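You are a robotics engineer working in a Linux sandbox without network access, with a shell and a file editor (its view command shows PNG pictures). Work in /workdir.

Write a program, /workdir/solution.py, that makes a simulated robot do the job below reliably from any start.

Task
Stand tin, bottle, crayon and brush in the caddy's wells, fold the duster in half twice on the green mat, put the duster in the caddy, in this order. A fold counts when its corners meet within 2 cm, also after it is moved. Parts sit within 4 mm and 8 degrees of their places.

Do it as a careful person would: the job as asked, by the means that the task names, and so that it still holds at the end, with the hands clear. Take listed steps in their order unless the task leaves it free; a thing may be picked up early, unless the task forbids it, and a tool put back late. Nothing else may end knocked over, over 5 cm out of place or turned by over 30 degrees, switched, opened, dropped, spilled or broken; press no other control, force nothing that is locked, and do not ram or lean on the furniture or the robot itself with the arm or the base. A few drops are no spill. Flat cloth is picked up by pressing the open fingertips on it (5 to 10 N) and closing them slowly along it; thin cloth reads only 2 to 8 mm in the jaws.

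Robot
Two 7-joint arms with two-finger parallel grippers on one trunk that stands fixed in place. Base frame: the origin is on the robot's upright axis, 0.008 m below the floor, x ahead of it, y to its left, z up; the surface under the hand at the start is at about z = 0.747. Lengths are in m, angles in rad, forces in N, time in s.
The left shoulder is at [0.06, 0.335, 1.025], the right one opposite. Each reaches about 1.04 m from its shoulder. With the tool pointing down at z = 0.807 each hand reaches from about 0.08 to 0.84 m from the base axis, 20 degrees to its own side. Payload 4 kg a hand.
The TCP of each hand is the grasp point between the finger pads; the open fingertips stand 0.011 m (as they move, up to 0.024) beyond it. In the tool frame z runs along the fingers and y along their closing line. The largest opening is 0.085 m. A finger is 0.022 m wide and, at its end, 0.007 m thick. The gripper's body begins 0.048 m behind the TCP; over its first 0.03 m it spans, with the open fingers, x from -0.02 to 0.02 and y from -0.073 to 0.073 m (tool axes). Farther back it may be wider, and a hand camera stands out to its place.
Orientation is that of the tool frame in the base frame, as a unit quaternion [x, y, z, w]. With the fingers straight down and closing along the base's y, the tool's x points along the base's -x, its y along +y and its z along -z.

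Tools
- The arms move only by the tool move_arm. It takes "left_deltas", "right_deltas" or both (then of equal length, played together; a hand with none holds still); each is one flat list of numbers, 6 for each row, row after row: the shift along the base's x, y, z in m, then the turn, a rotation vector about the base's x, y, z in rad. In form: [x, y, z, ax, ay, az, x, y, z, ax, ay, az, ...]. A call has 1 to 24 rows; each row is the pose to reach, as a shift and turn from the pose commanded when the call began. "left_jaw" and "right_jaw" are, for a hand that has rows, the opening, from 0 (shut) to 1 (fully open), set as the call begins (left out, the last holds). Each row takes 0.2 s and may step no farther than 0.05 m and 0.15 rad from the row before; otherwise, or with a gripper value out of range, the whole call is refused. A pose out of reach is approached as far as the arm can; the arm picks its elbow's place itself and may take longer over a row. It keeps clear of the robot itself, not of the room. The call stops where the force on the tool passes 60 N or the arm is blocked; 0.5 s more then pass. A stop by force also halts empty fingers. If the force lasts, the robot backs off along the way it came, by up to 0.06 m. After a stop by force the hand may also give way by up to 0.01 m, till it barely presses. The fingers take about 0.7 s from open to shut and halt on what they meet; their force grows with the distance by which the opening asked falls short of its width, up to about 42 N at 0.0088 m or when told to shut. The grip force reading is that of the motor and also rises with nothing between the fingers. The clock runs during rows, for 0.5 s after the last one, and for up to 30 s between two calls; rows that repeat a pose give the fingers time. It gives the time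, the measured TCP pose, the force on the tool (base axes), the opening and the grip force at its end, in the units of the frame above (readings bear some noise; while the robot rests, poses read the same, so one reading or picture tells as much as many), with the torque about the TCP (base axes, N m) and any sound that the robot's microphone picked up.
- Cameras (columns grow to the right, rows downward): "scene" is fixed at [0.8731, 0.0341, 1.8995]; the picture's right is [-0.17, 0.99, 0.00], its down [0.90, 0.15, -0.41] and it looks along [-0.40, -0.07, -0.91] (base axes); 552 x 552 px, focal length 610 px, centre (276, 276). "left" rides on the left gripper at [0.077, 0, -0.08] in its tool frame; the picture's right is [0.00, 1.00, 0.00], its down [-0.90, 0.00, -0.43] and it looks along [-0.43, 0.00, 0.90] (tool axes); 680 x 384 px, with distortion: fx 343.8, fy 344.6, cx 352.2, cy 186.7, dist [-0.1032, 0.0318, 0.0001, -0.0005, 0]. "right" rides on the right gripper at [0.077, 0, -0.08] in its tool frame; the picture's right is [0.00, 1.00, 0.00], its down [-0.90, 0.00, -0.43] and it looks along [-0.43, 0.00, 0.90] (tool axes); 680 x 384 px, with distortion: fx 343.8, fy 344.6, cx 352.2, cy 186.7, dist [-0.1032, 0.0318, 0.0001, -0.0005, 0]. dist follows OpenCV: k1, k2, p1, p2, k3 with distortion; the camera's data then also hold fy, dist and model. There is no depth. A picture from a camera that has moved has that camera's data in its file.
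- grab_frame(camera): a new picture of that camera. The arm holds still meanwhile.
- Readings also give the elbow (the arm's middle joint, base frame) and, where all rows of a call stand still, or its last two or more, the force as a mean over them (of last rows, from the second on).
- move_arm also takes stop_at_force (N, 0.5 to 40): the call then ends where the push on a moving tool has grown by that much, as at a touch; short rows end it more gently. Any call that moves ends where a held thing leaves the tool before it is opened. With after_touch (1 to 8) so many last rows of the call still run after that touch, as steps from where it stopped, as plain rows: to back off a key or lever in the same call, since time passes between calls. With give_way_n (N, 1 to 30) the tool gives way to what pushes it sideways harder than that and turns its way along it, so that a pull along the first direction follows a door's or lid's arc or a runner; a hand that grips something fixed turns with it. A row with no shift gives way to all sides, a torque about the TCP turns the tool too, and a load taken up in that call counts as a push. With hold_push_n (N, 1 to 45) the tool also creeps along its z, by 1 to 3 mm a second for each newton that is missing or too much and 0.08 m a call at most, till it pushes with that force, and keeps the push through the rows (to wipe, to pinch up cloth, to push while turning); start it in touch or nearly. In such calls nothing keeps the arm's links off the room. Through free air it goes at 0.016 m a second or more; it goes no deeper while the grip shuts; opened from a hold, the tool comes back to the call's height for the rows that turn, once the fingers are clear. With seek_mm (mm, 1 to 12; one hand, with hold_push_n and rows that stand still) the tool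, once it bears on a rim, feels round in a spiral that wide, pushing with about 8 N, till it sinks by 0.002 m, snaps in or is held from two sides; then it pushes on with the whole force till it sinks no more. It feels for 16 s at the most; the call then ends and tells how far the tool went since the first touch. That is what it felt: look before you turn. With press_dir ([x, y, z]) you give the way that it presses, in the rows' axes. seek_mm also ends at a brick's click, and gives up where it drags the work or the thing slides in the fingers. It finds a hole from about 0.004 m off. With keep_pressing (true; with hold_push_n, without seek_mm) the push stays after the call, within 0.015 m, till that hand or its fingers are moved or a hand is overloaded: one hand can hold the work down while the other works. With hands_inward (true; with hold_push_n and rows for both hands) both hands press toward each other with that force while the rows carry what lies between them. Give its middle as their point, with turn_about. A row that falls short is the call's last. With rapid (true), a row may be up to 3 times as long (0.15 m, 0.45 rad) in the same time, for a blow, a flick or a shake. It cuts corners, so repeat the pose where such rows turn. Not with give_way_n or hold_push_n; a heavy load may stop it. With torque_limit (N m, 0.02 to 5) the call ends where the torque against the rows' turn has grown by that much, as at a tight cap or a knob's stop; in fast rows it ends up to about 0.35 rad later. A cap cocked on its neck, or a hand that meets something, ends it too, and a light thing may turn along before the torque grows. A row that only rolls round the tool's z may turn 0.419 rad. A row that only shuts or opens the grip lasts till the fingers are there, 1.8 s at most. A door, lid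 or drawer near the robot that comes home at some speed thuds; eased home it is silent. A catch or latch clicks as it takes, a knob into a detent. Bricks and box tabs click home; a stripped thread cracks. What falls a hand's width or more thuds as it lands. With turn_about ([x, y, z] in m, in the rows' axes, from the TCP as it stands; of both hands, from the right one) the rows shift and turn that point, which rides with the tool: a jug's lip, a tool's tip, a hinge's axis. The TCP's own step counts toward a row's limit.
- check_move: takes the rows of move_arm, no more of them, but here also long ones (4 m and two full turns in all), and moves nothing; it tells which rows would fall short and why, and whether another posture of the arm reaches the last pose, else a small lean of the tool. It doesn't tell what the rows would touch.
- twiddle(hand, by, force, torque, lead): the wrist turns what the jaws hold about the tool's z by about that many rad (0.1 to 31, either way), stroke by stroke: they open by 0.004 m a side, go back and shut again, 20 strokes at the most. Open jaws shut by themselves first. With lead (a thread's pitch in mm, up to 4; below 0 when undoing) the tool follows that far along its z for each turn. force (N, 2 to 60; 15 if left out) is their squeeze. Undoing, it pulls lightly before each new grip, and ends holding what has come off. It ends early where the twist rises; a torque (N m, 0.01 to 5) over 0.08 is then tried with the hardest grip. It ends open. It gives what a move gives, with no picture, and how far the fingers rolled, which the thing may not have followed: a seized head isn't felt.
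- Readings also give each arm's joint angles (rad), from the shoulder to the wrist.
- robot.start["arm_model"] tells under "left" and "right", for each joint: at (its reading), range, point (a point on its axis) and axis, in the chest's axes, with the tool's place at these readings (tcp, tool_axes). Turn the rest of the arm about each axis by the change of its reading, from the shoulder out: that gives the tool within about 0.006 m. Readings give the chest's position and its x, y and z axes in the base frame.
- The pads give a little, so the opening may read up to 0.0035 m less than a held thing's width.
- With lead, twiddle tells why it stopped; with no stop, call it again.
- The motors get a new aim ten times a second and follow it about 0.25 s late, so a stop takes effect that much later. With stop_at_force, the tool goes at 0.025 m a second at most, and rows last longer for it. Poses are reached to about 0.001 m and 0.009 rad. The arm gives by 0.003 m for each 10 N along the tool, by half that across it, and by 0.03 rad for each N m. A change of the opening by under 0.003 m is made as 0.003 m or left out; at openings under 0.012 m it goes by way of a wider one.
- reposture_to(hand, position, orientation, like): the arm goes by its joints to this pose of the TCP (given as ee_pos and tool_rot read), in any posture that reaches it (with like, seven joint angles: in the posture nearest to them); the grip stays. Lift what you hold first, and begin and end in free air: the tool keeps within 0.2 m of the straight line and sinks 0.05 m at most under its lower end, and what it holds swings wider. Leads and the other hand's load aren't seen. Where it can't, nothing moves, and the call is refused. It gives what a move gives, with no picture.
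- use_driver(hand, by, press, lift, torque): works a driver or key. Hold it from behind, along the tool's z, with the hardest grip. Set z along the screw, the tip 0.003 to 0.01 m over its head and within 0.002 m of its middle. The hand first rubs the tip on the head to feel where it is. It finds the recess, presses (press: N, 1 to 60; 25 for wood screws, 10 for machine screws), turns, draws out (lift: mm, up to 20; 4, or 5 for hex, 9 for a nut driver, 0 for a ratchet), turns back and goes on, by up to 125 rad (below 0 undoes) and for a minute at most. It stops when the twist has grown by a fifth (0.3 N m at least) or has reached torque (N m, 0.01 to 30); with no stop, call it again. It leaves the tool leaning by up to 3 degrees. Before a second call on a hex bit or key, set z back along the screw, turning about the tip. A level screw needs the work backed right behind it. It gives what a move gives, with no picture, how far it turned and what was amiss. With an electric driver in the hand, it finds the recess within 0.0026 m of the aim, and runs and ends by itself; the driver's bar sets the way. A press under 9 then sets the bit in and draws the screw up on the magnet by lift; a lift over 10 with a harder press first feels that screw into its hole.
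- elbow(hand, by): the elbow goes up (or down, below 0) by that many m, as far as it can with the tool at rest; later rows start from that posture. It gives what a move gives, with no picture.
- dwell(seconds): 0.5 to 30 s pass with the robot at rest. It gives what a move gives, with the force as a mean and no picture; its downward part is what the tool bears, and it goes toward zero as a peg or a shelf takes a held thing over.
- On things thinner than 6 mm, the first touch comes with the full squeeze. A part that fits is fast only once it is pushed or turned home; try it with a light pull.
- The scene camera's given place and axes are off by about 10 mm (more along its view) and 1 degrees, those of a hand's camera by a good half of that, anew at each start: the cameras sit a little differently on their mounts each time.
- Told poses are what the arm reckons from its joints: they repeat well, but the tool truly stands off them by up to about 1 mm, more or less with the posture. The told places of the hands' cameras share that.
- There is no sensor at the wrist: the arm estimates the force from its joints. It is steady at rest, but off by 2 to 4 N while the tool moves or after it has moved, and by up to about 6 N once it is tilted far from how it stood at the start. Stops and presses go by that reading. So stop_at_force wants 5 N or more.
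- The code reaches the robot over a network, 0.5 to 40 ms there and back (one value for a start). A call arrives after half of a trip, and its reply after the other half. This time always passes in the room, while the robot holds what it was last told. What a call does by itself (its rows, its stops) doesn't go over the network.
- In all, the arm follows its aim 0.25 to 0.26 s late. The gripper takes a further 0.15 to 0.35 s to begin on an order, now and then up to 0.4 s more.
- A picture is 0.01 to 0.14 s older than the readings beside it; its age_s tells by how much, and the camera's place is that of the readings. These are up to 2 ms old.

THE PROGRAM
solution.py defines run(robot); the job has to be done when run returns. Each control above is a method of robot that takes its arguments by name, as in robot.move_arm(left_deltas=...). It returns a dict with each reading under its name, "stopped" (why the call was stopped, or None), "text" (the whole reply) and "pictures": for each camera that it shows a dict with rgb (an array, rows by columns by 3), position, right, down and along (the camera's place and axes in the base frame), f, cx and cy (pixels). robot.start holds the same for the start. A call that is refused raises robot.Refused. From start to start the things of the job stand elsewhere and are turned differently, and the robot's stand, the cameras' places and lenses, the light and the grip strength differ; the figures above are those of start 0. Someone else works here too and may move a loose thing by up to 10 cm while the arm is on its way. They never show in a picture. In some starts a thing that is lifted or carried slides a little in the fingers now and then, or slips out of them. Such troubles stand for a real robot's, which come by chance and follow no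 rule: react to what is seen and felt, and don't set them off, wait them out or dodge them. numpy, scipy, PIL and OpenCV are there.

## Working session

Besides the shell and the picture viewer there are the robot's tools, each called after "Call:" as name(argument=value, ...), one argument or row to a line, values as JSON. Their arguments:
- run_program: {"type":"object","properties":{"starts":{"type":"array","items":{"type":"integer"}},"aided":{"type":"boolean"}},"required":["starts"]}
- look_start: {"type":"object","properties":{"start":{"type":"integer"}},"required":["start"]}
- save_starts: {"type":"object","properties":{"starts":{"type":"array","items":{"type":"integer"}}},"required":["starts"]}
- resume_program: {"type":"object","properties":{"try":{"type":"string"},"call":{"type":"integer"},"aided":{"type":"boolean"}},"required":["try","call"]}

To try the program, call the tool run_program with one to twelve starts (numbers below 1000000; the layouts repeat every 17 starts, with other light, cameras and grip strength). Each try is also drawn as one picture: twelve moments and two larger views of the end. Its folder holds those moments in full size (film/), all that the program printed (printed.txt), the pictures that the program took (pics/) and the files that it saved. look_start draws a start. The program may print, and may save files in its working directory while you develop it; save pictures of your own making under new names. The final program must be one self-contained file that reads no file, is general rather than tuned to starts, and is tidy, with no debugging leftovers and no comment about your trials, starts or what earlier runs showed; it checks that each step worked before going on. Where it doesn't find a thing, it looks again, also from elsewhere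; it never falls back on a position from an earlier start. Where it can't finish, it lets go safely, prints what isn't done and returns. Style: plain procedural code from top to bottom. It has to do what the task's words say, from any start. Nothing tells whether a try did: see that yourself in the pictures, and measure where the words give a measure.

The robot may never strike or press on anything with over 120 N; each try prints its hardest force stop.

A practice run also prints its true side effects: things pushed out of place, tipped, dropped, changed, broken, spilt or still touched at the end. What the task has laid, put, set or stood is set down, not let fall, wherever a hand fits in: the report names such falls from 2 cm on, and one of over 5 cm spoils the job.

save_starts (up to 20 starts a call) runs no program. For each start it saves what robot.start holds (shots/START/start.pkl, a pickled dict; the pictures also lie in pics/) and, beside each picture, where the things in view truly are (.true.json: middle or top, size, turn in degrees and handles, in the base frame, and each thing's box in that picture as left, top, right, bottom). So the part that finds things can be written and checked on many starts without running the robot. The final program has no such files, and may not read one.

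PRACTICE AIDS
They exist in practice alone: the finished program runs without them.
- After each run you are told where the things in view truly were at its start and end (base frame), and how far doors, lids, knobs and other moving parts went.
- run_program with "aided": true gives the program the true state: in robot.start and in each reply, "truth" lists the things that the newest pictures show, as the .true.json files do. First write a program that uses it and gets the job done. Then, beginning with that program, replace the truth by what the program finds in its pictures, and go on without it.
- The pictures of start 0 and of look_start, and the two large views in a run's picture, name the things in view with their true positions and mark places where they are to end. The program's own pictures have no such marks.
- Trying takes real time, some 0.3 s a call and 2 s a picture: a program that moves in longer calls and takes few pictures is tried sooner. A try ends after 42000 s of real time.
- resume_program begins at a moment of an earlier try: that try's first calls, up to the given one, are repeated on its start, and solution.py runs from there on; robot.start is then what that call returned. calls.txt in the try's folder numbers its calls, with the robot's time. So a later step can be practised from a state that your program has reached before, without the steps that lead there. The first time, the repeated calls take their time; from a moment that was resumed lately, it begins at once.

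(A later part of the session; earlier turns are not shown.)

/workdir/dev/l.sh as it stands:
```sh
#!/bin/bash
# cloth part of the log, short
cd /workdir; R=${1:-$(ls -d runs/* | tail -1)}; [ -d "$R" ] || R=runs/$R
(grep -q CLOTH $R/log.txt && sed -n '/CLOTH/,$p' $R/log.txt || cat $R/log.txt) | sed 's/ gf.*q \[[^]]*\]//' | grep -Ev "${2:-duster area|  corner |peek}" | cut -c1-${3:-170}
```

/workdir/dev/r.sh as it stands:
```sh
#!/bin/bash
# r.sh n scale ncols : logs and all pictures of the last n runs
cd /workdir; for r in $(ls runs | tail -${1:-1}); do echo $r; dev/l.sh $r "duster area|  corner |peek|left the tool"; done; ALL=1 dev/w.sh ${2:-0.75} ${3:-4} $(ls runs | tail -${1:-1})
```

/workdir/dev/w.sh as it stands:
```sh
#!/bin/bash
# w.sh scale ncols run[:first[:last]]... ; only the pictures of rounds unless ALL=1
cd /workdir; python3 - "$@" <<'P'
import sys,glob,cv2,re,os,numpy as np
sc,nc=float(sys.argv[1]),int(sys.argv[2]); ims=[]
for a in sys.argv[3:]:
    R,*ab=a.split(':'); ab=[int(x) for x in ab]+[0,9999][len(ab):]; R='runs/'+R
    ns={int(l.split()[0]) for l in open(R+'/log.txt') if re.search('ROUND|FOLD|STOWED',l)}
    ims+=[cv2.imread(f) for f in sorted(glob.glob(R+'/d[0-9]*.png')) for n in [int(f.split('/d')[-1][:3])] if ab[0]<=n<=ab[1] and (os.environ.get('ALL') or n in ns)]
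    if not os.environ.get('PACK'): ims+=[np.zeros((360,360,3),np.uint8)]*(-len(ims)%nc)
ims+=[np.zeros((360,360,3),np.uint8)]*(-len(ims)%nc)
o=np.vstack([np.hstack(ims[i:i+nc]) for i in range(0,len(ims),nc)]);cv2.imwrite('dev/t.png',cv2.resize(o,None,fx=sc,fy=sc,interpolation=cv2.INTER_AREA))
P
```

```bash
cd /workdir; dev/r.sh 2 0.65 8
```

```text
102_start4
  0 CLOTH [0.541 0.129 0.223]
  2 ROUND 0 332.5 area 1.01 1111 h [ 2 18  1  2] depth [4 4 6 3] [315 318 313 318] [442 452] True 2/3 4/1 1/2 2/1
  2    by hem
  2    pinched {'right': ([0.703, 0.019], 0.0023), 'left': ([0.611, 0.275], 0.0)}
  4 ROUND 1 359.4 area 0.97 1111 h [ 1 -3  1  5] depth [4 4 7 8] [306 315 315 306] [434 443] True 2/5 7/1 0/1 7/1
  4 FLAT 359.4
  4    pinched {'left': ([0.498, 0.221], 0.002), 'right': ([0.571, -0.008], 0.002)}
  5 FOLD1 [0.16  0.328] area 0.497 gaps [8, 6, 310, 313, 316, 307] z [5. 1. 7. 5.]
  7    crease [[-4, 0, 6], [-10, -4, 1], [-320, -5, 7], [-317, 1, 5]] [0.0852, 0.0279]
 10    traced [12 20] [[-9, -1, 6], [-15, -5, 1], [-317, -5, 15], [-317, -6, 16]] [0.0852, 0.002]
 11    closed [[-10, -2, 6], [-15, -6, 1], [-314, -4, 13], [-318, -6, 17]] [0.0023, 0.002]
 13    aim [ 0.61884466 -0.01317905  0.74296365] [[-12, -2, 5], [-17, -6, 1], [-42, -4, 51], [-41, -6, 53]] [0.002, 0.002]
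 14    down [[-6, -4, 5], [-11, -7, 1], [-15, -7, 18], [-13, -9, 20]] [0.002, 0.002]
 15    right off [[-6, -4, 5], [-11, -7, 1], [-14, -6, 18], [-13, -9, 20]] [0.002, 0.016]
 16    away [[-6, -4, 3], [-11, -7, 1], [-7, -5, 10], [-2, -6, 6]] [0.014, 0.0848]
 16   !reposture 466.5 right [0.7426, -0.2147, 0.9759] F [-1.3, 0.3, 0.3] w 0.0848 
 19 FOLD2 [0.163 0.156] area 0.249 gaps [6, 6, 10, 5, 7, 10] z [ 3.  1. 10.  6.] [[1, 2, 3], [-5, -1, 1], [0, 1, 10], [4, -1, 6]]
 19   !short [0.408 0.017 0.878] 473.9 right [0.4146, 0.0159, 0.8863] F [1.3, 1.7, 0.9] w 0.0848 ["right hand out of reach, approached as far as the arm can: row 6 (row 6
 19   !short [0.408 0.017 0.865] 474.6 right [0.4147, 0.016, 0.8864] F [0.8, 2.0, 1.4] w 0.0848 ["right hand out of reach, approached as far as the arm can: row 1 (row 1:
 20    nipped [[-6, -1, 3], [-12, -4, 1], [-8, -2, 9], [-2, -5, 6]] [0.0075, 0.0848]
 21    raised [[-13, -14, 4], [-19, -16, 1], [-15, -14, 9], [-10, -18, 6]] [0.0032, 0.0848]
 22   !short [0.497 0.08  0.787] 491.1 right [0.4146, 0.016, 0.8864] F [0.8, 1.8, 1.6] w 0.0848 ["right hand out of reach, approached as far as the arm can: row 1 (row 1:
 22   !reposture 501.5 right [0.2999, -0.5602, 1.103] F [1.1, 0.9, -0.6] w 0.0848 
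 25 FOLD2 [0.162 0.159] area 0.244 gaps [7, 7, 10, 5, 6, 11] z [3. 1. 9. 6.] [[1, 1, 3], [-5, -2, 1], [-1, 2, 9], [5, -1, 6]]
 25   !short [0.408 0.038 0.878] 523.4 right [0.4156, 0.0317, 0.8885] F [0.0, 1.2, 0.4] w 0.0848 ["right hand out of reach, approached as far as the arm can: row 7 (row 7
 25   !short [0.408 0.038 0.865] 524.1 right [0.4156, 0.0321, 0.8885] F [0.6, 0.9, 0.4] w 0.0848 ["right hand out of reach, approached as far as the arm can: row 1 (row 1
 26    nipped [[0, 0, 3], [-7, -3, 1], [-3, 1, 9], [4, -1, 6]] [0.0036, 0.0848]
 27    raised [[-6, -26, 3], [-13, -28, 1], [-11, -26, 8], [-3, -28, 5]] [0.0032, 0.0848]
 28   !short [0.515 0.071 0.787] 551.5 right [0.5001, 0.0839, 0.7855] F [-20.8, 13.3, -0.4] w 0.0848 
 28   !short [0.456 0.107 0.796] 552.8 right [0.4708, 0.0933, 0.7966] F [0.9, 0.3, -0.5] w 0.0848 
 28   !stop 554.4 right [0.4612, 0.0856, 0.8347] F [-0.2, 1.7, -0.1] w 0.0848 ['stops so far: 1', 'stopped in row 3 (right hand): the arm was blocked (hand on the other a
 31 FOLD2 [0.164 0.165] area 0.241 gaps [7, 13, 10, 4, 9, 11] z [3. 1. 8. 5.] [[2, -1, 3], [-5, -3, 1], [-4, 6, 8], [6, -2, 5]]
 31   !short [0.397 0.086 0.878] 585.9 right [0.4123, 0.0701, 0.8979] F [0.9, 0.5, 0.7] w 0.0848 ["right hand out of reach, approached as far as the arm can: row 8 (row 8
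 31   !short [0.397 0.086 0.865] 586.6 right [0.4125, 0.07, 0.8982] F [0.9, 0.5, 0.6] w 0.0848 ["right hand out of reach, approached as far as the arm can: row 1 (row 1: 
 32    nipped [[4, -2, 3], [-2, -5, 1], [-3, 3, 7], [9, -4, 5]] [0.0044, 0.0848]
 33    raised [[3, -24, 3], [-3, -26, 1], [-4, -18, 7], [7, -26, 5]] [0.0036, 0.0848]
 34   !short [0.514 0.094 0.787] 614.9 right [0.506, 0.1, 0.7877] F [-14.2, 3.8, 2.7] w 0.0848 ['stops so far: 1']
 34   !short [0.466 0.128 0.798] 616.4 right [0.4741, 0.1219, 0.7963] F [-1.2, 0.5, -0.1] w 0.0848 ['stops so far: 1']
 34   !stop 618.0 right [0.4638, 0.1118, 0.8293] F [-0.2, 0.8, -0.7] w 0.0848 ['stops so far: 2', 'stopped in row 3 (right hand): the arm was blocked (hand on the other a
 37 FOLD2 [0.168 0.167] area 0.244 gaps [7, 14, 13, 4, 12, 11] z [3. 1. 7. 5.] [[2, -1, 3], [-4, -4, 1], [-5, 7, 7], [7, -1, 5]]
 38    nipped [[10, 1, 3], [4, -2, 1], [-2, 8, 7], [14, 1, 5]] [0.0044, 0.0848]
 39    raised [[7, -27, 3], [-1, -28, 1], [-4, -27, 5], [10, -38, 5]] [0.004, 0.0848]
 40   !short [0.53  0.086 0.787] 673.9 right [0.4902, 0.1269, 0.7973] F [-1.5, 0.3, -0.3] w 0.0848 ['right hand out of reach, approached as far as the arm can: row 11 (ro
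 40   !short [0.471 0.171 0.807] 674.6 right [0.4897, 0.1279, 0.7979] F [-0.9, 0.2, -0.2] w 0.0848 ['right hand out of reach, approached as far as the arm can: row 1 (row
 40 REDO 692.0 [0.0335, 0.0848]
Traceback (most recent call last):
  File "solution.py", line 1987, in run
    put_duster_away()
    ~~~~~~~~~~~~~~~^^
  File "solution.py", line 1881, in put_duster_away
    raise RuntimeError("the duster would not stay folded")
RuntimeError: the duster would not stay folded
103_start12
  0 CLOTH [0.51  0.271 0.135]
  2 ROUND 0 315.1 area 0.84 1101 h [0 1 8 3] depth [ 8  6 35 12] [272 300 279 305] [415 404] True 51/2 82/6 8/3 44/0
  2    by hem
  2    pinched {'left': ([0.348, 0.359], 0.002), 'right': ([0.377, 0.192], 0.002)}
  4 ROUND 1 355.8 area 0.71 1110 h [ 6  9 10  8] depth [30  4 21  6] [272 273 250 277] [342 412] True 
  4    by hem
  4    pinched {'right': ([0.587, 0.36], 0.0), 'left': ([0.359, 0.34], 0.002)}
  6 ROUND 2 387.5 area 0.71 1110 h [ 4 25  5  6] depth [35  7 24  5] [274 266 246 277] [336 412] True 
  6    pinched {'left': ([0.406, 0.149], 0.0016)}
  7    kite []
  8    kite []
  9    kite []
 11 ROUND 3 497.9 area 0.30 0000 h [22 -1  8  1] depth [51 69 27 16] [ 90 348 138 346] [358 371] True 
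 11    pinched {'left': ([0.546, 0.179], 0.0)}
 13 ROUND 4 527.4 area 0.29 0000 h [17 -1  8  1] depth [44 69 18 21] [ 88 347 135 345] [357 367] True 
 13    pinched {'left': ([0.546, 0.184], 0.0)}
 15 ROUND 5 559.1 area 0.30 0000 h [15 -1 12  1] depth [43 69 21 20] [ 86 348 136 345] [358 368] True 
 15    fetch left
 15    pinched {'left': ([0.568, 0.271], 0.0016)}
 17 ROUND 6 599.6 area 0.33 0110 h [17  6  8 20] depth [23 10 23 24] [169 223 141 209] [257 274] True 
 17    pinched {'left': ([0.511, 0.256], 0.002)}
 18    kite []
 19    kite []
 20    kite [[346, 399, 44, 80]]
 20    pinched {'right': ([0.544, 0.206], 0.0016)}
Traceback (most recent call last):
  File "solution.py", line 1987, in run
    put_duster_away()
    ~~~~~~~~~~~~~~~^^
  File "solution.py", line 1873, in put_duster_away
    tips = spread_duster(np.vstack([S["heap"], at_height(S["work"], 0)]).mean(0), anew=attempt > 0 or S.get('v', {}).get('anew'))
  File "solution.py", line 1621, in spread_duster
    raise RuntimeError("the duster would not lie flat")
RuntimeError: the duster would not lie flat
```

View /workdir/dev/t.png

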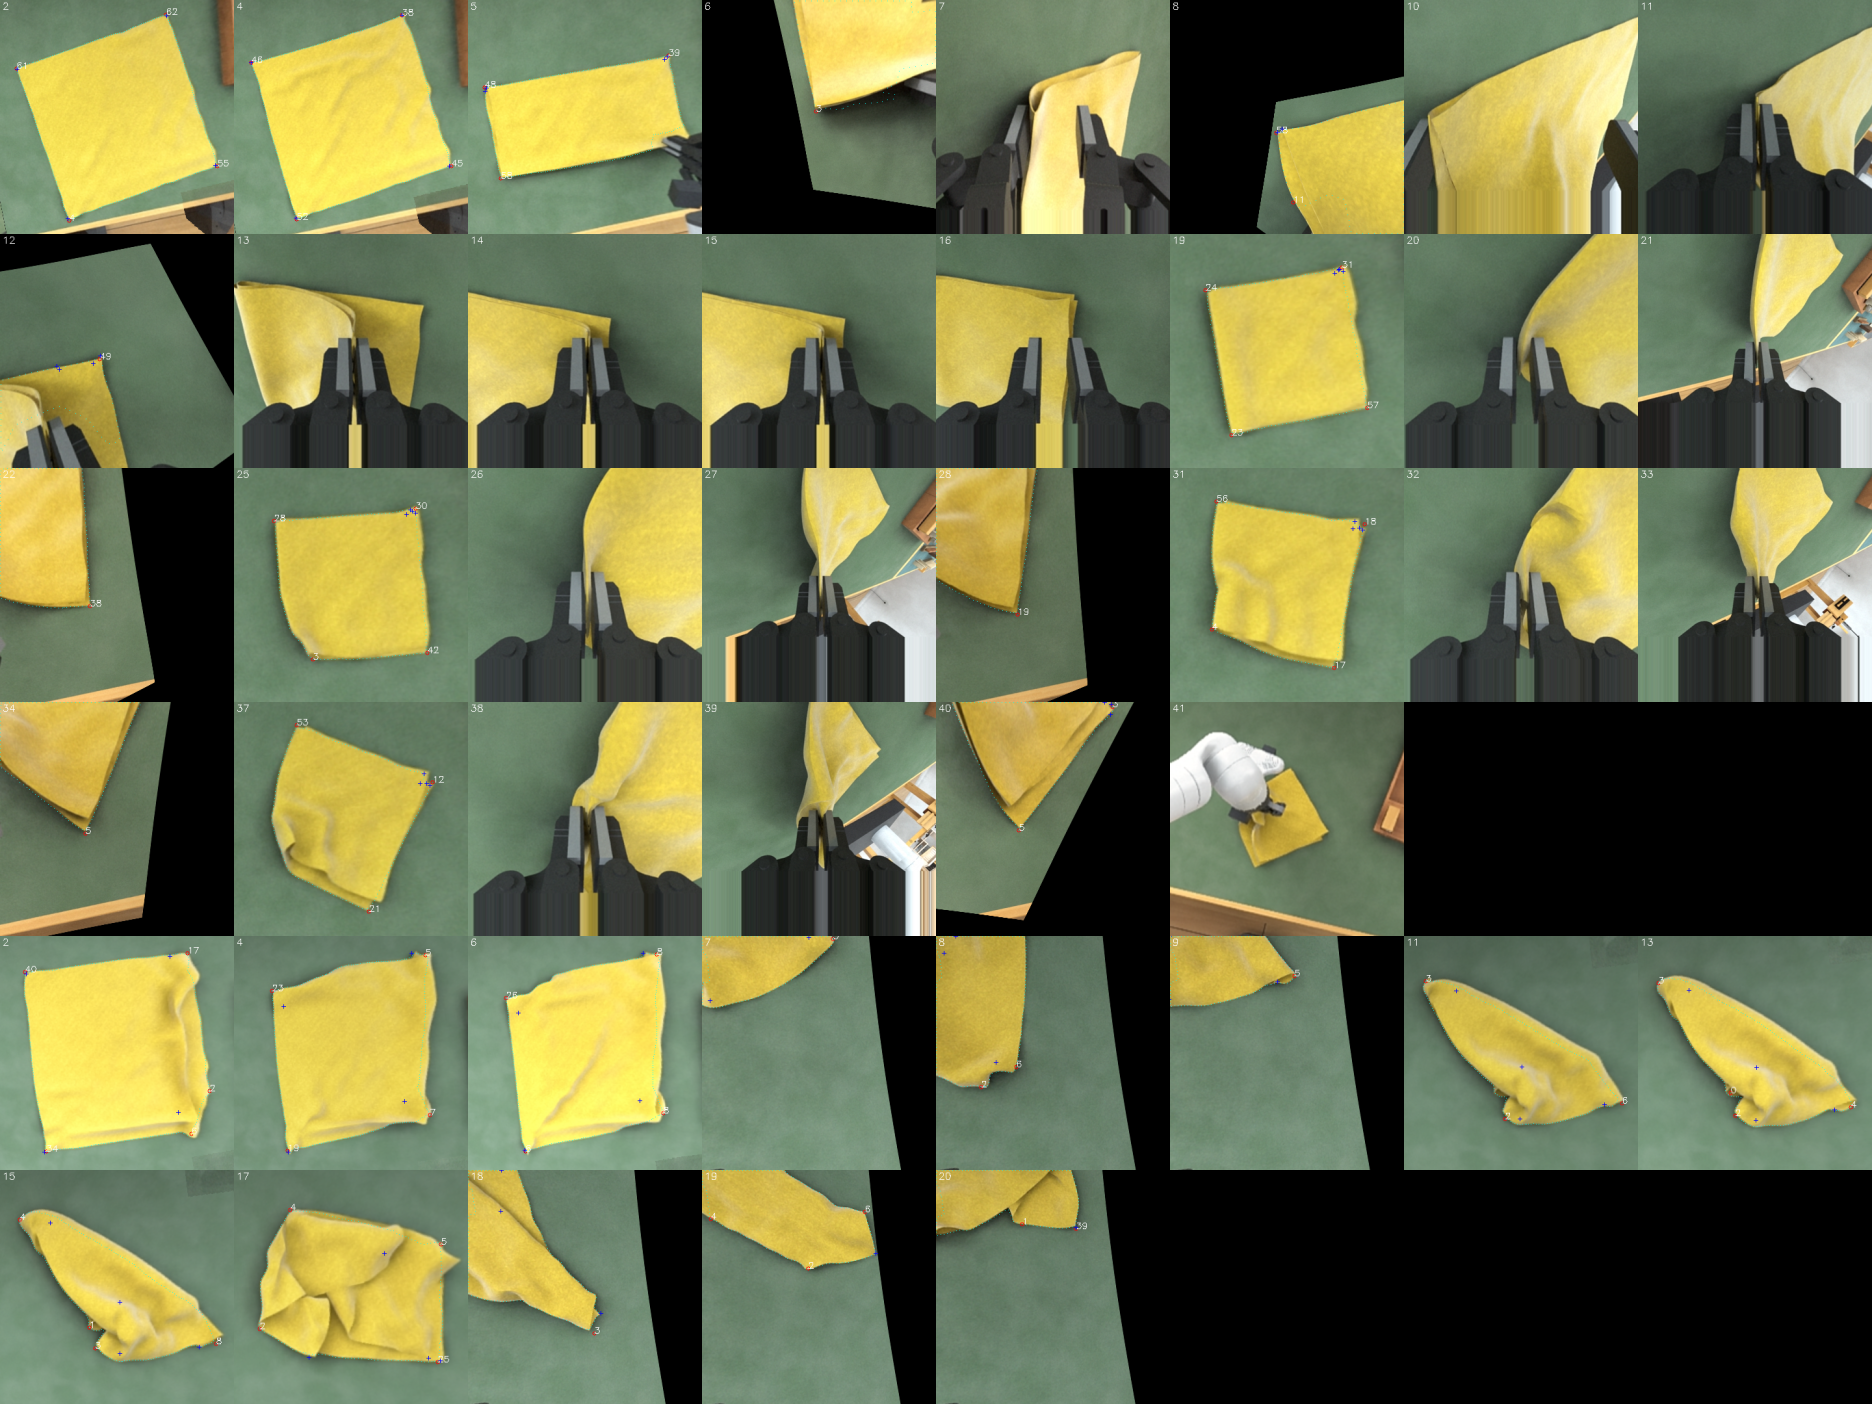

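```bash
cd /workdir; grep -E "short|stop|repost" runs/102_start4/log.txt | cut -c1-420; awk '$1>=19 && $1<=28' runs/102_start4/moves.txt | awk '{k=$1$3$4; if(k!=p) print; p=k}' | cut -c1-130 | head -50; echo; awk '$1>=2 && $1<=6' runs/100_start2/moves.txt | grep right | cut -c1-130
```

```text
 16   !reposture 466.5 right [0.7426, -0.2147, 0.9759] F [-1.3, 0.3, 0.3] w 0.0848 gf 0.2 q [0.2, 1.1, 0.3, 0.4, -0.3, 1.7, -0.5] 
 19   !short [0.408 0.017 0.878] 473.9 right [0.4146, 0.0159, 0.8863] F [1.3, 1.7, 0.9] w 0.0848 gf 0.1 q [1.8, 0.7, 1.0, 2.2, 0.1, 0.1, -2.6] ["right hand out of reach, approached as far as the arm can: row 6 (row 6: the arm would meet the robot's body; short by 0.011 m and 0.035 rad)"]
 19   !short [0.408 0.017 0.865] 474.6 right [0.4147, 0.016, 0.8864] F [0.8, 2.0, 1.4] w 0.0848 gf 0.1 q [1.8, 0.7, 1.0, 2.2, 0.1, 0.1, -2.6] ["right hand out of reach, approached as far as the arm can: row 1 (row 1: the arm would meet the robot's body; short by 0.023 m and 0.035 rad)"]
 22   !short [0.497 0.08  0.787] 491.1 right [0.4146, 0.016, 0.8864] F [0.8, 1.8, 1.6] w 0.0848 gf 0.1 q [1.8, 0.7, 1.0, 2.2, 0.1, 0.1, -2.6] ["right hand out of reach, approached as far as the arm can: row 1 (row 1: the arm would meet the robot's body; short by 0.013 m and 0.052 rad)"]
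 22   !reposture 501.5 right [0.2999, -0.5602, 1.103] F [1.1, 0.9, -0.6] w 0.0848 gf 0.1 q [-0.7, 0.0, 0.0, 1.6, -0.0, 1.5, 0.8] 
 25   !short [0.408 0.038 0.878] 523.4 right [0.4156, 0.0317, 0.8885] F [0.0, 1.2, 0.4] w 0.0848 gf 0.1 q [1.8, 0.7, 0.9, 2.1, 0.4, 0.2, -3.0] ["right hand out of reach, approached as far as the arm can: row 7 (row 7: the arm would meet the robot's body; short by 0.015 m and 0.035 rad)"]
 25   !short [0.408 0.038 0.865] 524.1 right [0.4156, 0.0321, 0.8885] F [0.6, 0.9, 0.4] w 0.0848 gf 0.1 q [1.8, 0.7, 0.9, 2.1, 0.4, 0.2, -2.9] ["right hand out of reach, approached as far as the arm can: row 1 (row 1: the arm would meet the robot's body; short by 0.026 m and 0.035 rad)"]
 28   !short [0.515 0.071 0.787] 551.5 right [0.5001, 0.0839, 0.7855] F [-20.8, 13.3, -0.4] w 0.0848 gf 0.0 q [1.0, 1.1, -0.3, 1.4, 1.2, 1.2, 2.4] 
 28   !short [0.456 0.107 0.796] 552.8 right [0.4708, 0.0933, 0.7966] F [0.9, 0.3, -0.5] w 0.0848 gf 0.0 q [1.0, 1.1, -0.3, 1.3, 1.1, 1.3, 2.4] 
 28   !stop 554.4 right [0.4612, 0.0856, 0.8347] F [-0.2, 1.7, -0.1] w 0.0848 gf 0.0 q [1.0, 1.0, -0.4, 1.3, 1.1, 1.4, 2.5] ['stops so far: 1', 'stopped in row 3 (right hand): the arm was blocked (hand on the other arm); the commanded pose is now the measured one']
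 31   !short [0.397 0.086 0.878] 585.9 right [0.4123, 0.0701, 0.8979] F [0.9, 0.5, 0.7] w 0.0848 gf 0.0 q [1.7, 0.7, 0.8, 1.8, 0.3, 0.6, -3.1] ["right hand out of reach, approached as far as the arm can: row 8 (row 8: the arm would meet the robot's body; short by 0.031 m and 0.07 rad)", 'stops so far: 1']
 31   !short [0.397 0.086 0.865] 586.6 right [0.4125, 0.07, 0.8982] F [0.9, 0.5, 0.6] w 0.0848 gf 0.0 q [1.7, 0.7, 0.8, 1.8, 0.3, 0.6, -3.1] ["right hand out of reach, approached as far as the arm can: row 1 (row 1: the arm would meet the robot's body; short by 0.02 m and 0.035 rad)", 'stops so far: 1']
 34   !short [0.514 0.094 0.787] 614.9 right [0.506, 0.1, 0.7877] F [-14.2, 3.8, 2.7] w 0.0848 gf 0.0 q [0.9, 1.1, -0.4, 1.2, 1.1, 1.4, 2.4] ['stops so far: 1']
 34   !short [0.466 0.128 0.798] 616.4 right [0.4741, 0.1219, 0.7963] F [-1.2, 0.5, -0.1] w 0.0848 gf 0.1 q [1.0, 1.2, -0.4, 1.1, 1.1, 1.4, 2.4] ['stops so far: 1']
 34   !stop 618.0 right [0.4638, 0.1118, 0.8293] F [-0.2, 0.8, -0.7] w 0.0848 gf 0.0 q [1.0, 1.2, -0.4, 1.0, 1.1, 1.6, 2.5] ['stops so far: 2', 'stopped in row 3 (right hand): the arm was blocked (hand on the other arm); the commanded pose is now the measured one']
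 40   !short [0.53  0.086 0.787] 673.9 right [0.4902, 0.1269, 0.7973] F [-1.5, 0.3, -0.3] w 0.0848 gf 0.1 q [1.1, 1.6, -0.2, 0.1, 0.8, 2.0, 2.6] ['right hand out of reach, approached as far as the arm can: row 11 (row 11: joint 4 at its end (1 is at the shoulder); short by 0.012 m and 0.0 rad)', 'stops so far: 2']
 40   !short [0.471 0.171 0.807] 674.6 right [0.4897, 0.1279, 0.7979] F [-0.9, 0.2, -0.2] w 0.0848 gf 0.1 q [1.1, 1.6, -0.2, 0.0, 0.8, 2.0, 2.6] ['right hand out of reach, approached as far as the arm can: row 1 (row 1: joint 4 at its end (1 is at the shoulder); short by 0.011 m and 0.0 rad)', 'stops so far: 2']
19 473.9 right [0.4146, 0.0159, 0.8863] [1.8, 0.7, 1.0, 2.2, 0.1, 0.1, -2.6] [1.3, 1.7, 0.9] 0.0848
19 474.6 right [0.4147, 0.016, 0.8864] [1.8, 0.7, 1.0, 2.2, 0.1, 0.1, -2.6] [0.8, 2.0, 1.4] 0.0848
19 476.7 left [0.4431, 0.0984, 0.8779] [0.7, 0.5, 0.2, 1.8, -0.1, 0.8, -1.4] [0.0, 2.4, -1.5] 0.0356
19 478.0 left [0.4428, 0.0996, 0.7922] [0.6, 0.6, 0.1, 1.9, -0.2, 0.5, -1.3] [0.1, 0.0, -2.3] 0.0356
19 479.1 left [0.4444, 0.0989, 0.772] [0.6, 0.7, 0.1, 1.9, -0.2, 0.5, -1.3] [1.2, 1.5, -0.2] 0.0356
19 480.8 left [0.4445, 0.0985, 0.7672] [0.6, 0.7, 0.1, 1.9, -0.2, 0.5, -1.3] [0.7, 0.3, 7.4] 0.0364
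19 482.2 left [0.444, 0.099, 0.7676] [0.6, 0.7, 0.1, 1.9, -0.2, 0.5, -1.3] [-4.7, 2.7, 9.0] 0.032
19 483.6 left [0.448, 0.0956, 0.7682] [0.6, 0.7, 0.1, 1.9, -0.2, 0.5, -1.3] [-3.2, 3.9, 6.9] 0.0252
19 485.1 left [0.451, 0.0935, 0.7687] [0.6, 0.7, 0.1, 1.9, -0.2, 0.4, -1.3] [-1.7, 2.5, 6.0] 0.0172
19 486.5 left [0.4519, 0.0921, 0.7684] [0.6, 0.7, 0.1, 2.0, -0.2, 0.4, -1.3] [-2.4, 2.6, 8.5] 0.0081
19 488.2 left [0.4515, 0.0926, 0.7685] [0.6, 0.7, 0.1, 2.0, -0.2, 0.3, -1.3] [-6.1, 1.6, 7.2] 0.0075
20 490.4 left [0.4608, 0.122, 0.8207] [-0.5, 0.9, -0.8, 2.1, -0.1, 0.2, -0.6] [0.8, 0.5, -1.3] 0.0032
22 491.1 right [0.4146, 0.016, 0.8864] [1.8, 0.7, 1.0, 2.2, 0.1, 0.1, -2.6] [0.8, 1.8, 1.6] 0.0848
22 502.6 right [0.2998, -0.5595, 1.0625] [-0.7, 0.1, 0.0, 1.7, -0.0, 1.3, 0.8] [-0.3, -0.3, 1.2] 0.0848
22 503.7 left [0.4609, 0.1216, 0.7786] [-0.5, 1.0, -0.8, 2.1, -0.1, 0.1, -0.6] [1.7, 3.2, -0.1] 0.0032
22 505.2 left [0.4638, 0.1066, 0.7735] [0.5, 0.7, 0.0, 1.8, -0.0, 0.6, -1.1] [-0.6, -0.2, -1.8] 0.0032
22 506.5 left [0.4646, 0.107, 0.7692] [0.5, 0.7, 0.0, 1.8, -0.0, 0.6, -1.1] [-1.7, 0.1, 8.7] 0.0032
22 508.6 left [0.4651, 0.106, 0.7673] [0.5, 0.7, 0.0, 1.8, -0.0, 0.6, -1.1] [-0.5, -2.0, 6.5] 0.0352
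22 509.7 left [0.4629, 0.1079, 0.7989] [0.5, 0.7, 0.0, 1.8, -0.0, 0.7, -1.1] [-1.2, 0.0, -1.3] 0.0341
22 510.8 left [0.4639, 0.1084, 0.878] [0.5, 0.5, 0.0, 1.7, -0.0, 0.9, -1.1] [0.5, 0.3, -3.2] 0.0341
22 513.9 left [0.2987, 0.5593, 1.0629] [-0.4, 0.1, 0.4, 1.8, -0.0, 1.3, 0.8] [0.6, -1.8, -2.4] 0.0848
22 517.2 right [0.743, -0.2152, 0.935] [0.2, 1.0, -0.1, 0.5, 0.0, 1.6, -0.6] [-1.0, 0.3, -0.2] 0.0848
23 520.9 left [0.4984, 0.18, 1.093] [0.6, 0.4, 0.5, 1.3, -0.2, 1.5, -2.0] [0.9, -1.2, -2.5] 0.0848
23 520.9 right [0.5594, -0.0933, 1.0931] [0.5, 0.6, 0.1, 0.9, -0.1, 1.7, -1.8] [0.5, -0.1, 0.4] 0.0848
25 523.4 right [0.4156, 0.0317, 0.8885] [1.8, 0.7, 0.9, 2.1, 0.4, 0.2, -3.0] [0.0, 1.2, 0.4] 0.0848
25 526.4 left [0.4734, 0.1024, 0.8784] [0.6, 0.5, 0.2, 1.7, -0.2, 0.8, -1.2] [0.9, 0.4, -3.1] 0.0364
25 527.8 left [0.4735, 0.1024, 0.7922] [0.6, 0.7, 0.2, 1.8, -0.2, 0.6, -1.2] [3.1, 0.0, -2.0] 0.0364
25 528.9 left [0.4737, 0.1026, 0.7717] [0.6, 0.7, 0.2, 1.8, -0.2, 0.6, -1.2] [1.1, 0.1, -0.4] 0.0364
25 531.0 left [0.474, 0.1028, 0.7672] [0.6, 0.7, 0.2, 1.8, -0.2, 0.5, -1.2] [-1.1, 1.6, 8.2] 0.036
25 532.5 left [0.4753, 0.1012, 0.7679] [0.6, 0.7, 0.1, 1.8, -0.2, 0.5, -1.2] [-2.7, 0.9, 8.3] 0.0296
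25 533.9 left [0.4771, 0.0999, 0.7683] [0.6, 0.7, 0.1, 1.8, -0.2, 0.5, -1.2] [-4.6, 5.1, 10.9] 0.0208
25 534.8 left [0.4803, 0.0966, 0.7683] [0.6, 0.7, 0.1, 1.8, -0.2, 0.5, -1.1] [-0.1, 2.1, 5.7] 0.0164
25 535.7 left [0.481, 0.0956, 0.7688] [0.6, 0.7, 0.1, 1.9, -0.2, 0.4, -1.1] [-2.4, 4.1, 7.0] 0.01
25 537.4 left [0.4831, 0.0939, 0.768] [0.5, 0.7, 0.1, 1.9, -0.3, 0.3, -1.1] [-0.6, 1.3, 5.1] 0.0036
26 539.5 left [0.4921, 0.1234, 0.8199] [-0.4, 0.9, -0.7, 1.9, -0.3, 0.4, -0.4] [0.9, 1.0, -2.9] 0.0032
28 544.9 right [0.4331, 0.0548, 0.8424] [1.2, 0.8, 0.1, 1.8, 1.0, 0.8, -0.3] [-0.3, 0.8, 0.5] 0.0848
28 550.1 right [0.483, 0.0904, 0.7855] [1.0, 1.1, -0.3, 1.3, 1.1, 1.2, 2.4] [-6.3, 4.0, -1.0] 0.0848
28 551.5 right [0.5001, 0.0839, 0.7855] [1.0, 1.1, -0.3, 1.4, 1.2, 1.2, 2.4] [-20.8, 13.3, -0.4] 0.0848
28 552.8 right [0.4708, 0.0933, 0.7966] [1.0, 1.1, -0.3, 1.3, 1.1, 1.3, 2.4] [0.9, 0.3, -0.5] 0.0848
28 554.4 right [0.4612, 0.0856, 0.8347] [1.0, 1.0, -0.4, 1.3, 1.1, 1.4, 2.5] [-0.2, 1.7, -0.1] 0.0848
28 559.7 right [0.3561, -0.3327, 0.984] [0.3, -0.1, 0.1, 2.2, 0.3, 0.9, 1.1] [0.3, 1.1, -0.9] 0.0848
28 563.0 right [0.2993, -0.5598, 1.0637] [-0.2, 0.1, 0.6, 1.8, -0.0, 1.3, 0.8] [-0.8, 1.5, 1.4] 0.0848
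28 564.4 left [0.4951, 0.121, 0.7793] [-0.4, 0.9, -0.7, 1.9, -0.3, 0.4, -0.4] [0.3, 3.3, -1.0] 0.0032
28 566.1 left [0.4963, 0.1073, 0.773] [0.5, 0.8, 0.0, 1.7, -0.0, 0.7, -1.0] [0.7, 0.2, -0.8] 0.0032
28 567.4 left [0.4966, 0.1069, 0.7696] [0.5, 0.8, 0.0, 1.7, -0.0, 0.7, -1.0] [-2.0, 1.9, 8.5] 0.0032
28 569.8 left [0.4973, 0.1059, 0.7672] [0.5, 0.8, 0.0, 1.7, -0.0, 0.7, -1.0] [1.1, 0.2, 6.4] 0.0352
28 570.9 left [0.4951, 0.1081, 0.7984] [0.5, 0.7, 0.0, 1.7, -0.0, 0.7, -1.0] [-0.7, -0.6, -2.3] 0.0335
28 571.9 left [0.4952, 0.1073, 0.8784] [0.5, 0.6, 0.1, 1.6, -0.0, 0.9, -1.0] [0.4, -0.9, -2.6] 0.0335
28 575.0 left [0.2999, 0.5606, 1.0627] [-0.4, 0.1, 0.4, 1.8, -0.0, 1.3, 0.8] [1.0, 1.3, -3.3] 0.0852
28 578.4 right [0.7428, -0.2144, 0.9337] [0.3, 1.0, 0.4, 0.5, -0.4, 1.6, -0.5] [-0.6, 0.4, 0.7] 0.0848

2 484.5 right [0.4226, 0.0046, 0.8728] [1.7, 0.7, 0.9, 2.3, -0.2, -0.1, -2.2] [-1.4, -1.8, 1.6] 0.0849
2 485.4 right [0.4218, 0.0048, 0.8583] [1.7, 0.7, 0.9, 2.3, -0.2, -0.2, -2.2] [-1.6, -1.6, 1.3] 0.0852
5 507.9 right [0.4973, 0.0711, 0.7807] [1.2, 0.9, 0.2, 1.7, -2.0, -0.7, -0.7] [-11.4, -3.1, 1.2] 0.0852
6 509.3 right [0.5041, 0.032, 0.7803] [1.2, 0.9, 0.2, 1.7, -2.0, -0.7, -0.8] [-0.3, 0.3, 0.3] 0.0852
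```

```bash
cd /workdir; awk '$1>=5 && $1<=15' runs/102_start4/moves.txt | awk '{k=$1$3$4; if(k!=p) print; p=k}' | cut -c1-125 | awk 'NR%1==0' | grep -v "^10 " | head -32; awk '$1>=4 && $1<=5' runs/098_start2/moves.txt | grep right | cut -c1-130;  awk '$1>=6 && $1<=7' runs/070_start2/moves.txt | grep left | cut -c1-130
```

```text
5 393.9 left [0.4782, 0.393, 0.9345] [-0.8, 0.6, -0.3, 1.7, -0.6, 1.2, 0.7] [2.0, 4.3, -1.5] 0.0852
5 395.1 right [0.4665, -0.0072, 0.7754] [1.6, 1.0, 0.9, 2.2, 0.4, -0.4, 0.2] [-0.2, 1.0, -0.2] 0.002
5 396.6 right [0.4662, -0.0072, 0.7749] [1.6, 1.0, 0.9, 2.2, 0.4, -0.4, 0.2] [0.9, 1.3, -0.1] 0.0148
5 397.3 right [0.4663, -0.007, 0.775] [1.6, 1.0, 0.9, 2.2, 0.4, -0.4, 0.2] [-0.1, 0.9, 0.1] 0.0148
5 398.0 right [0.4713, -0.0058, 0.7789] [1.6, 1.0, 0.9, 2.2, 0.4, -0.4, 0.2] [-0.7, 1.0, -0.4] 0.0148
5 399.3 right [0.4709, -0.0065, 0.7783] [1.6, 1.0, 0.9, 2.2, 0.4, -0.4, 0.2] [0.9, 1.5, 0.7] 0.0279
5 400.0 right [0.4717, -0.0064, 0.7786] [1.6, 1.0, 0.9, 2.2, 0.4, -0.4, 0.2] [0.2, 1.3, 0.5] 0.0279
5 404.3 right [0.4406, 0.1987, 0.777] [1.6, 1.1, 0.7, 1.6, 0.3, 0.3, 0.1] [0.0, -0.2, -1.4] 0.0279
6 406.4 right [0.4318, 0.2527, 0.7774] [1.6, 1.1, 0.6, 1.4, 0.3, 0.4, 0.1] [0.6, 1.4, 0.4] 0.0279
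7 407.9 right [0.4319, 0.2521, 0.7768] [1.6, 1.1, 0.6, 1.4, 0.3, 0.4, 0.1] [0.5, 1.5, 0.4] 0.014
7 408.6 right [0.4267, 0.2507, 0.7746] [1.6, 1.1, 0.7, 1.4, 0.3, 0.4, 0.1] [1.5, 0.6, 0.5] 0.014
7 410.6 right [0.4266, 0.2508, 0.7745] [1.6, 1.1, 0.7, 1.4, 0.3, 0.4, 0.1] [1.3, 0.6, 0.7] 0.002
7 411.3 right [0.4219, 0.2497, 0.7694] [1.6, 1.1, 0.7, 1.4, 0.3, 0.4, 0.1] [2.3, 1.0, 1.7] 0.002
7 413.4 right [0.4448, 0.2434, 0.8331] [1.5, 1.0, 0.6, 1.4, 0.2, 0.6, 0.1] [-0.4, 1.2, 0.1] 0.002
7 414.9 left [0.469, 0.3056, 0.8851] [-0.7, 0.6, -0.4, 1.9, -0.7, 0.9, 0.7] [1.3, 4.4, -3.9] 0.0852
7 418.2 left [0.5052, 0.23, 0.7865] [-0.6, 0.9, -0.4, 1.9, -0.8, 0.6, 0.8] [1.4, 3.3, -2.0] 0.0852
8 420.3 left [0.552, 0.2581, 0.7868] [-0.5, 0.9, -0.4, 1.8, -0.7, 0.7, 0.7] [0.8, 1.6, -3.4] 0.0852
11 439.5 left [0.5949, 0.0212, 0.8159] [0.8, 1.2, 0.3, 0.7, -0.0, 1.5, -0.8] [0.9, -1.9, -0.3] 0.002
11 439.5 right [0.4751, 0.0128, 0.8175] [1.4, 0.8, 0.7, 2.0, -0.8, 0.0, -1.1] [0.1, 1.4, -0.1] 0.002
11 440.4 left [0.5966, 0.0104, 0.8086] [0.8, 1.2, 0.3, 0.6, -0.0, 1.6, -0.8] [-1.0, -1.4, -0.1] 0.002
11 440.4 right [0.4763, 0.0041, 0.8087] [1.3, 0.8, 0.6, 2.1, -0.8, -0.0, -1.2] [-0.5, 0.7, 0.5] 0.002
13 442.2 left [0.5969, -0.017, 0.7747] [0.8, 1.2, 0.3, 0.7, 0.1, 1.4, -0.9] [-0.1, 0.0, -0.1] 0.002
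13 442.2 right [0.4773, -0.0181, 0.7739] [1.3, 0.8, 0.6, 2.0, -1.0, 0.0, -1.3] [-0.3, 1.2, 4.3] 0.002
14 444.1 right [0.4769, -0.0186, 0.7735] [1.2, 0.8, 0.6, 2.0, -1.0, 0.0, -1.3] [0.0, -0.1, 2.3] 0.016
14 445.2 right [0.4568, -0.0221, 0.7824] [1.3, 0.8, 0.6, 2.1, -1.0, 0.0, -1.3] [0.3, 0.9, -0.4] 0.016
14 446.9 right [0.4164, -0.0293, 0.8222] [1.5, 0.7, 0.7, 2.2, -1.0, 0.0, -1.4] [1.0, 1.3, 0.1] 0.016
15 447.8 right [0.4161, -0.0298, 0.8781] [1.8, 0.7, 1.1, 2.2, -0.9, 0.3, -1.4] [0.6, 1.5, -0.8] 0.016
15 452.0 right [0.3001, -0.5598, 1.0628] [1.8, -0.1, 2.6, 1.8, 0.0, 1.3, 0.8] [-0.4, 1.1, 0.5] 0.0848
15 453.5 left [0.5966, -0.0166, 0.777] [0.8, 1.2, 0.3, 0.7, 0.1, 1.4, -0.9] [0.9, -2.5, -2.3] 0.014
15 454.8 left [0.5986, -0.028, 0.8123] [0.8, 1.2, 0.3, 0.6, 0.1, 1.6, -0.9] [-0.3, -2.1, -3.1] 0.014
4 506.4 right [0.4964, 0.0723, 0.7814] [1.4, 1.0, 0.7, 2.0, -0.2, -0.2, -2.3] [-1.9, -2.8, 0.3] 0.0852
5 508.3 right [0.5096, 0.0188, 0.7805] [1.3, 0.9, 0.7, 2.1, -0.1, -0.3, -2.3] [0.0, -0.2, -0.5] 0.0852
6 420.9 left [0.4806, 0.2955, 0.8778] [-0.7, 0.7, -0.4, 1.9, -0.7, 0.9, 0.7] [3.5, 0.2, 2.6] 0.0852
6 424.3 left [0.5188, 0.2215, 0.7807] [-0.5, 0.9, -0.4, 1.9, -0.8, 0.6, 0.8] [3.4, -2.1, 1.5] 0.0852
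7 426.7 left [0.5707, 0.2492, 0.7809] [-0.5, 1.0, -0.3, 1.7, -0.7, 0.8, 0.7] [2.3, -0.3, 1.7] 0.0852
```

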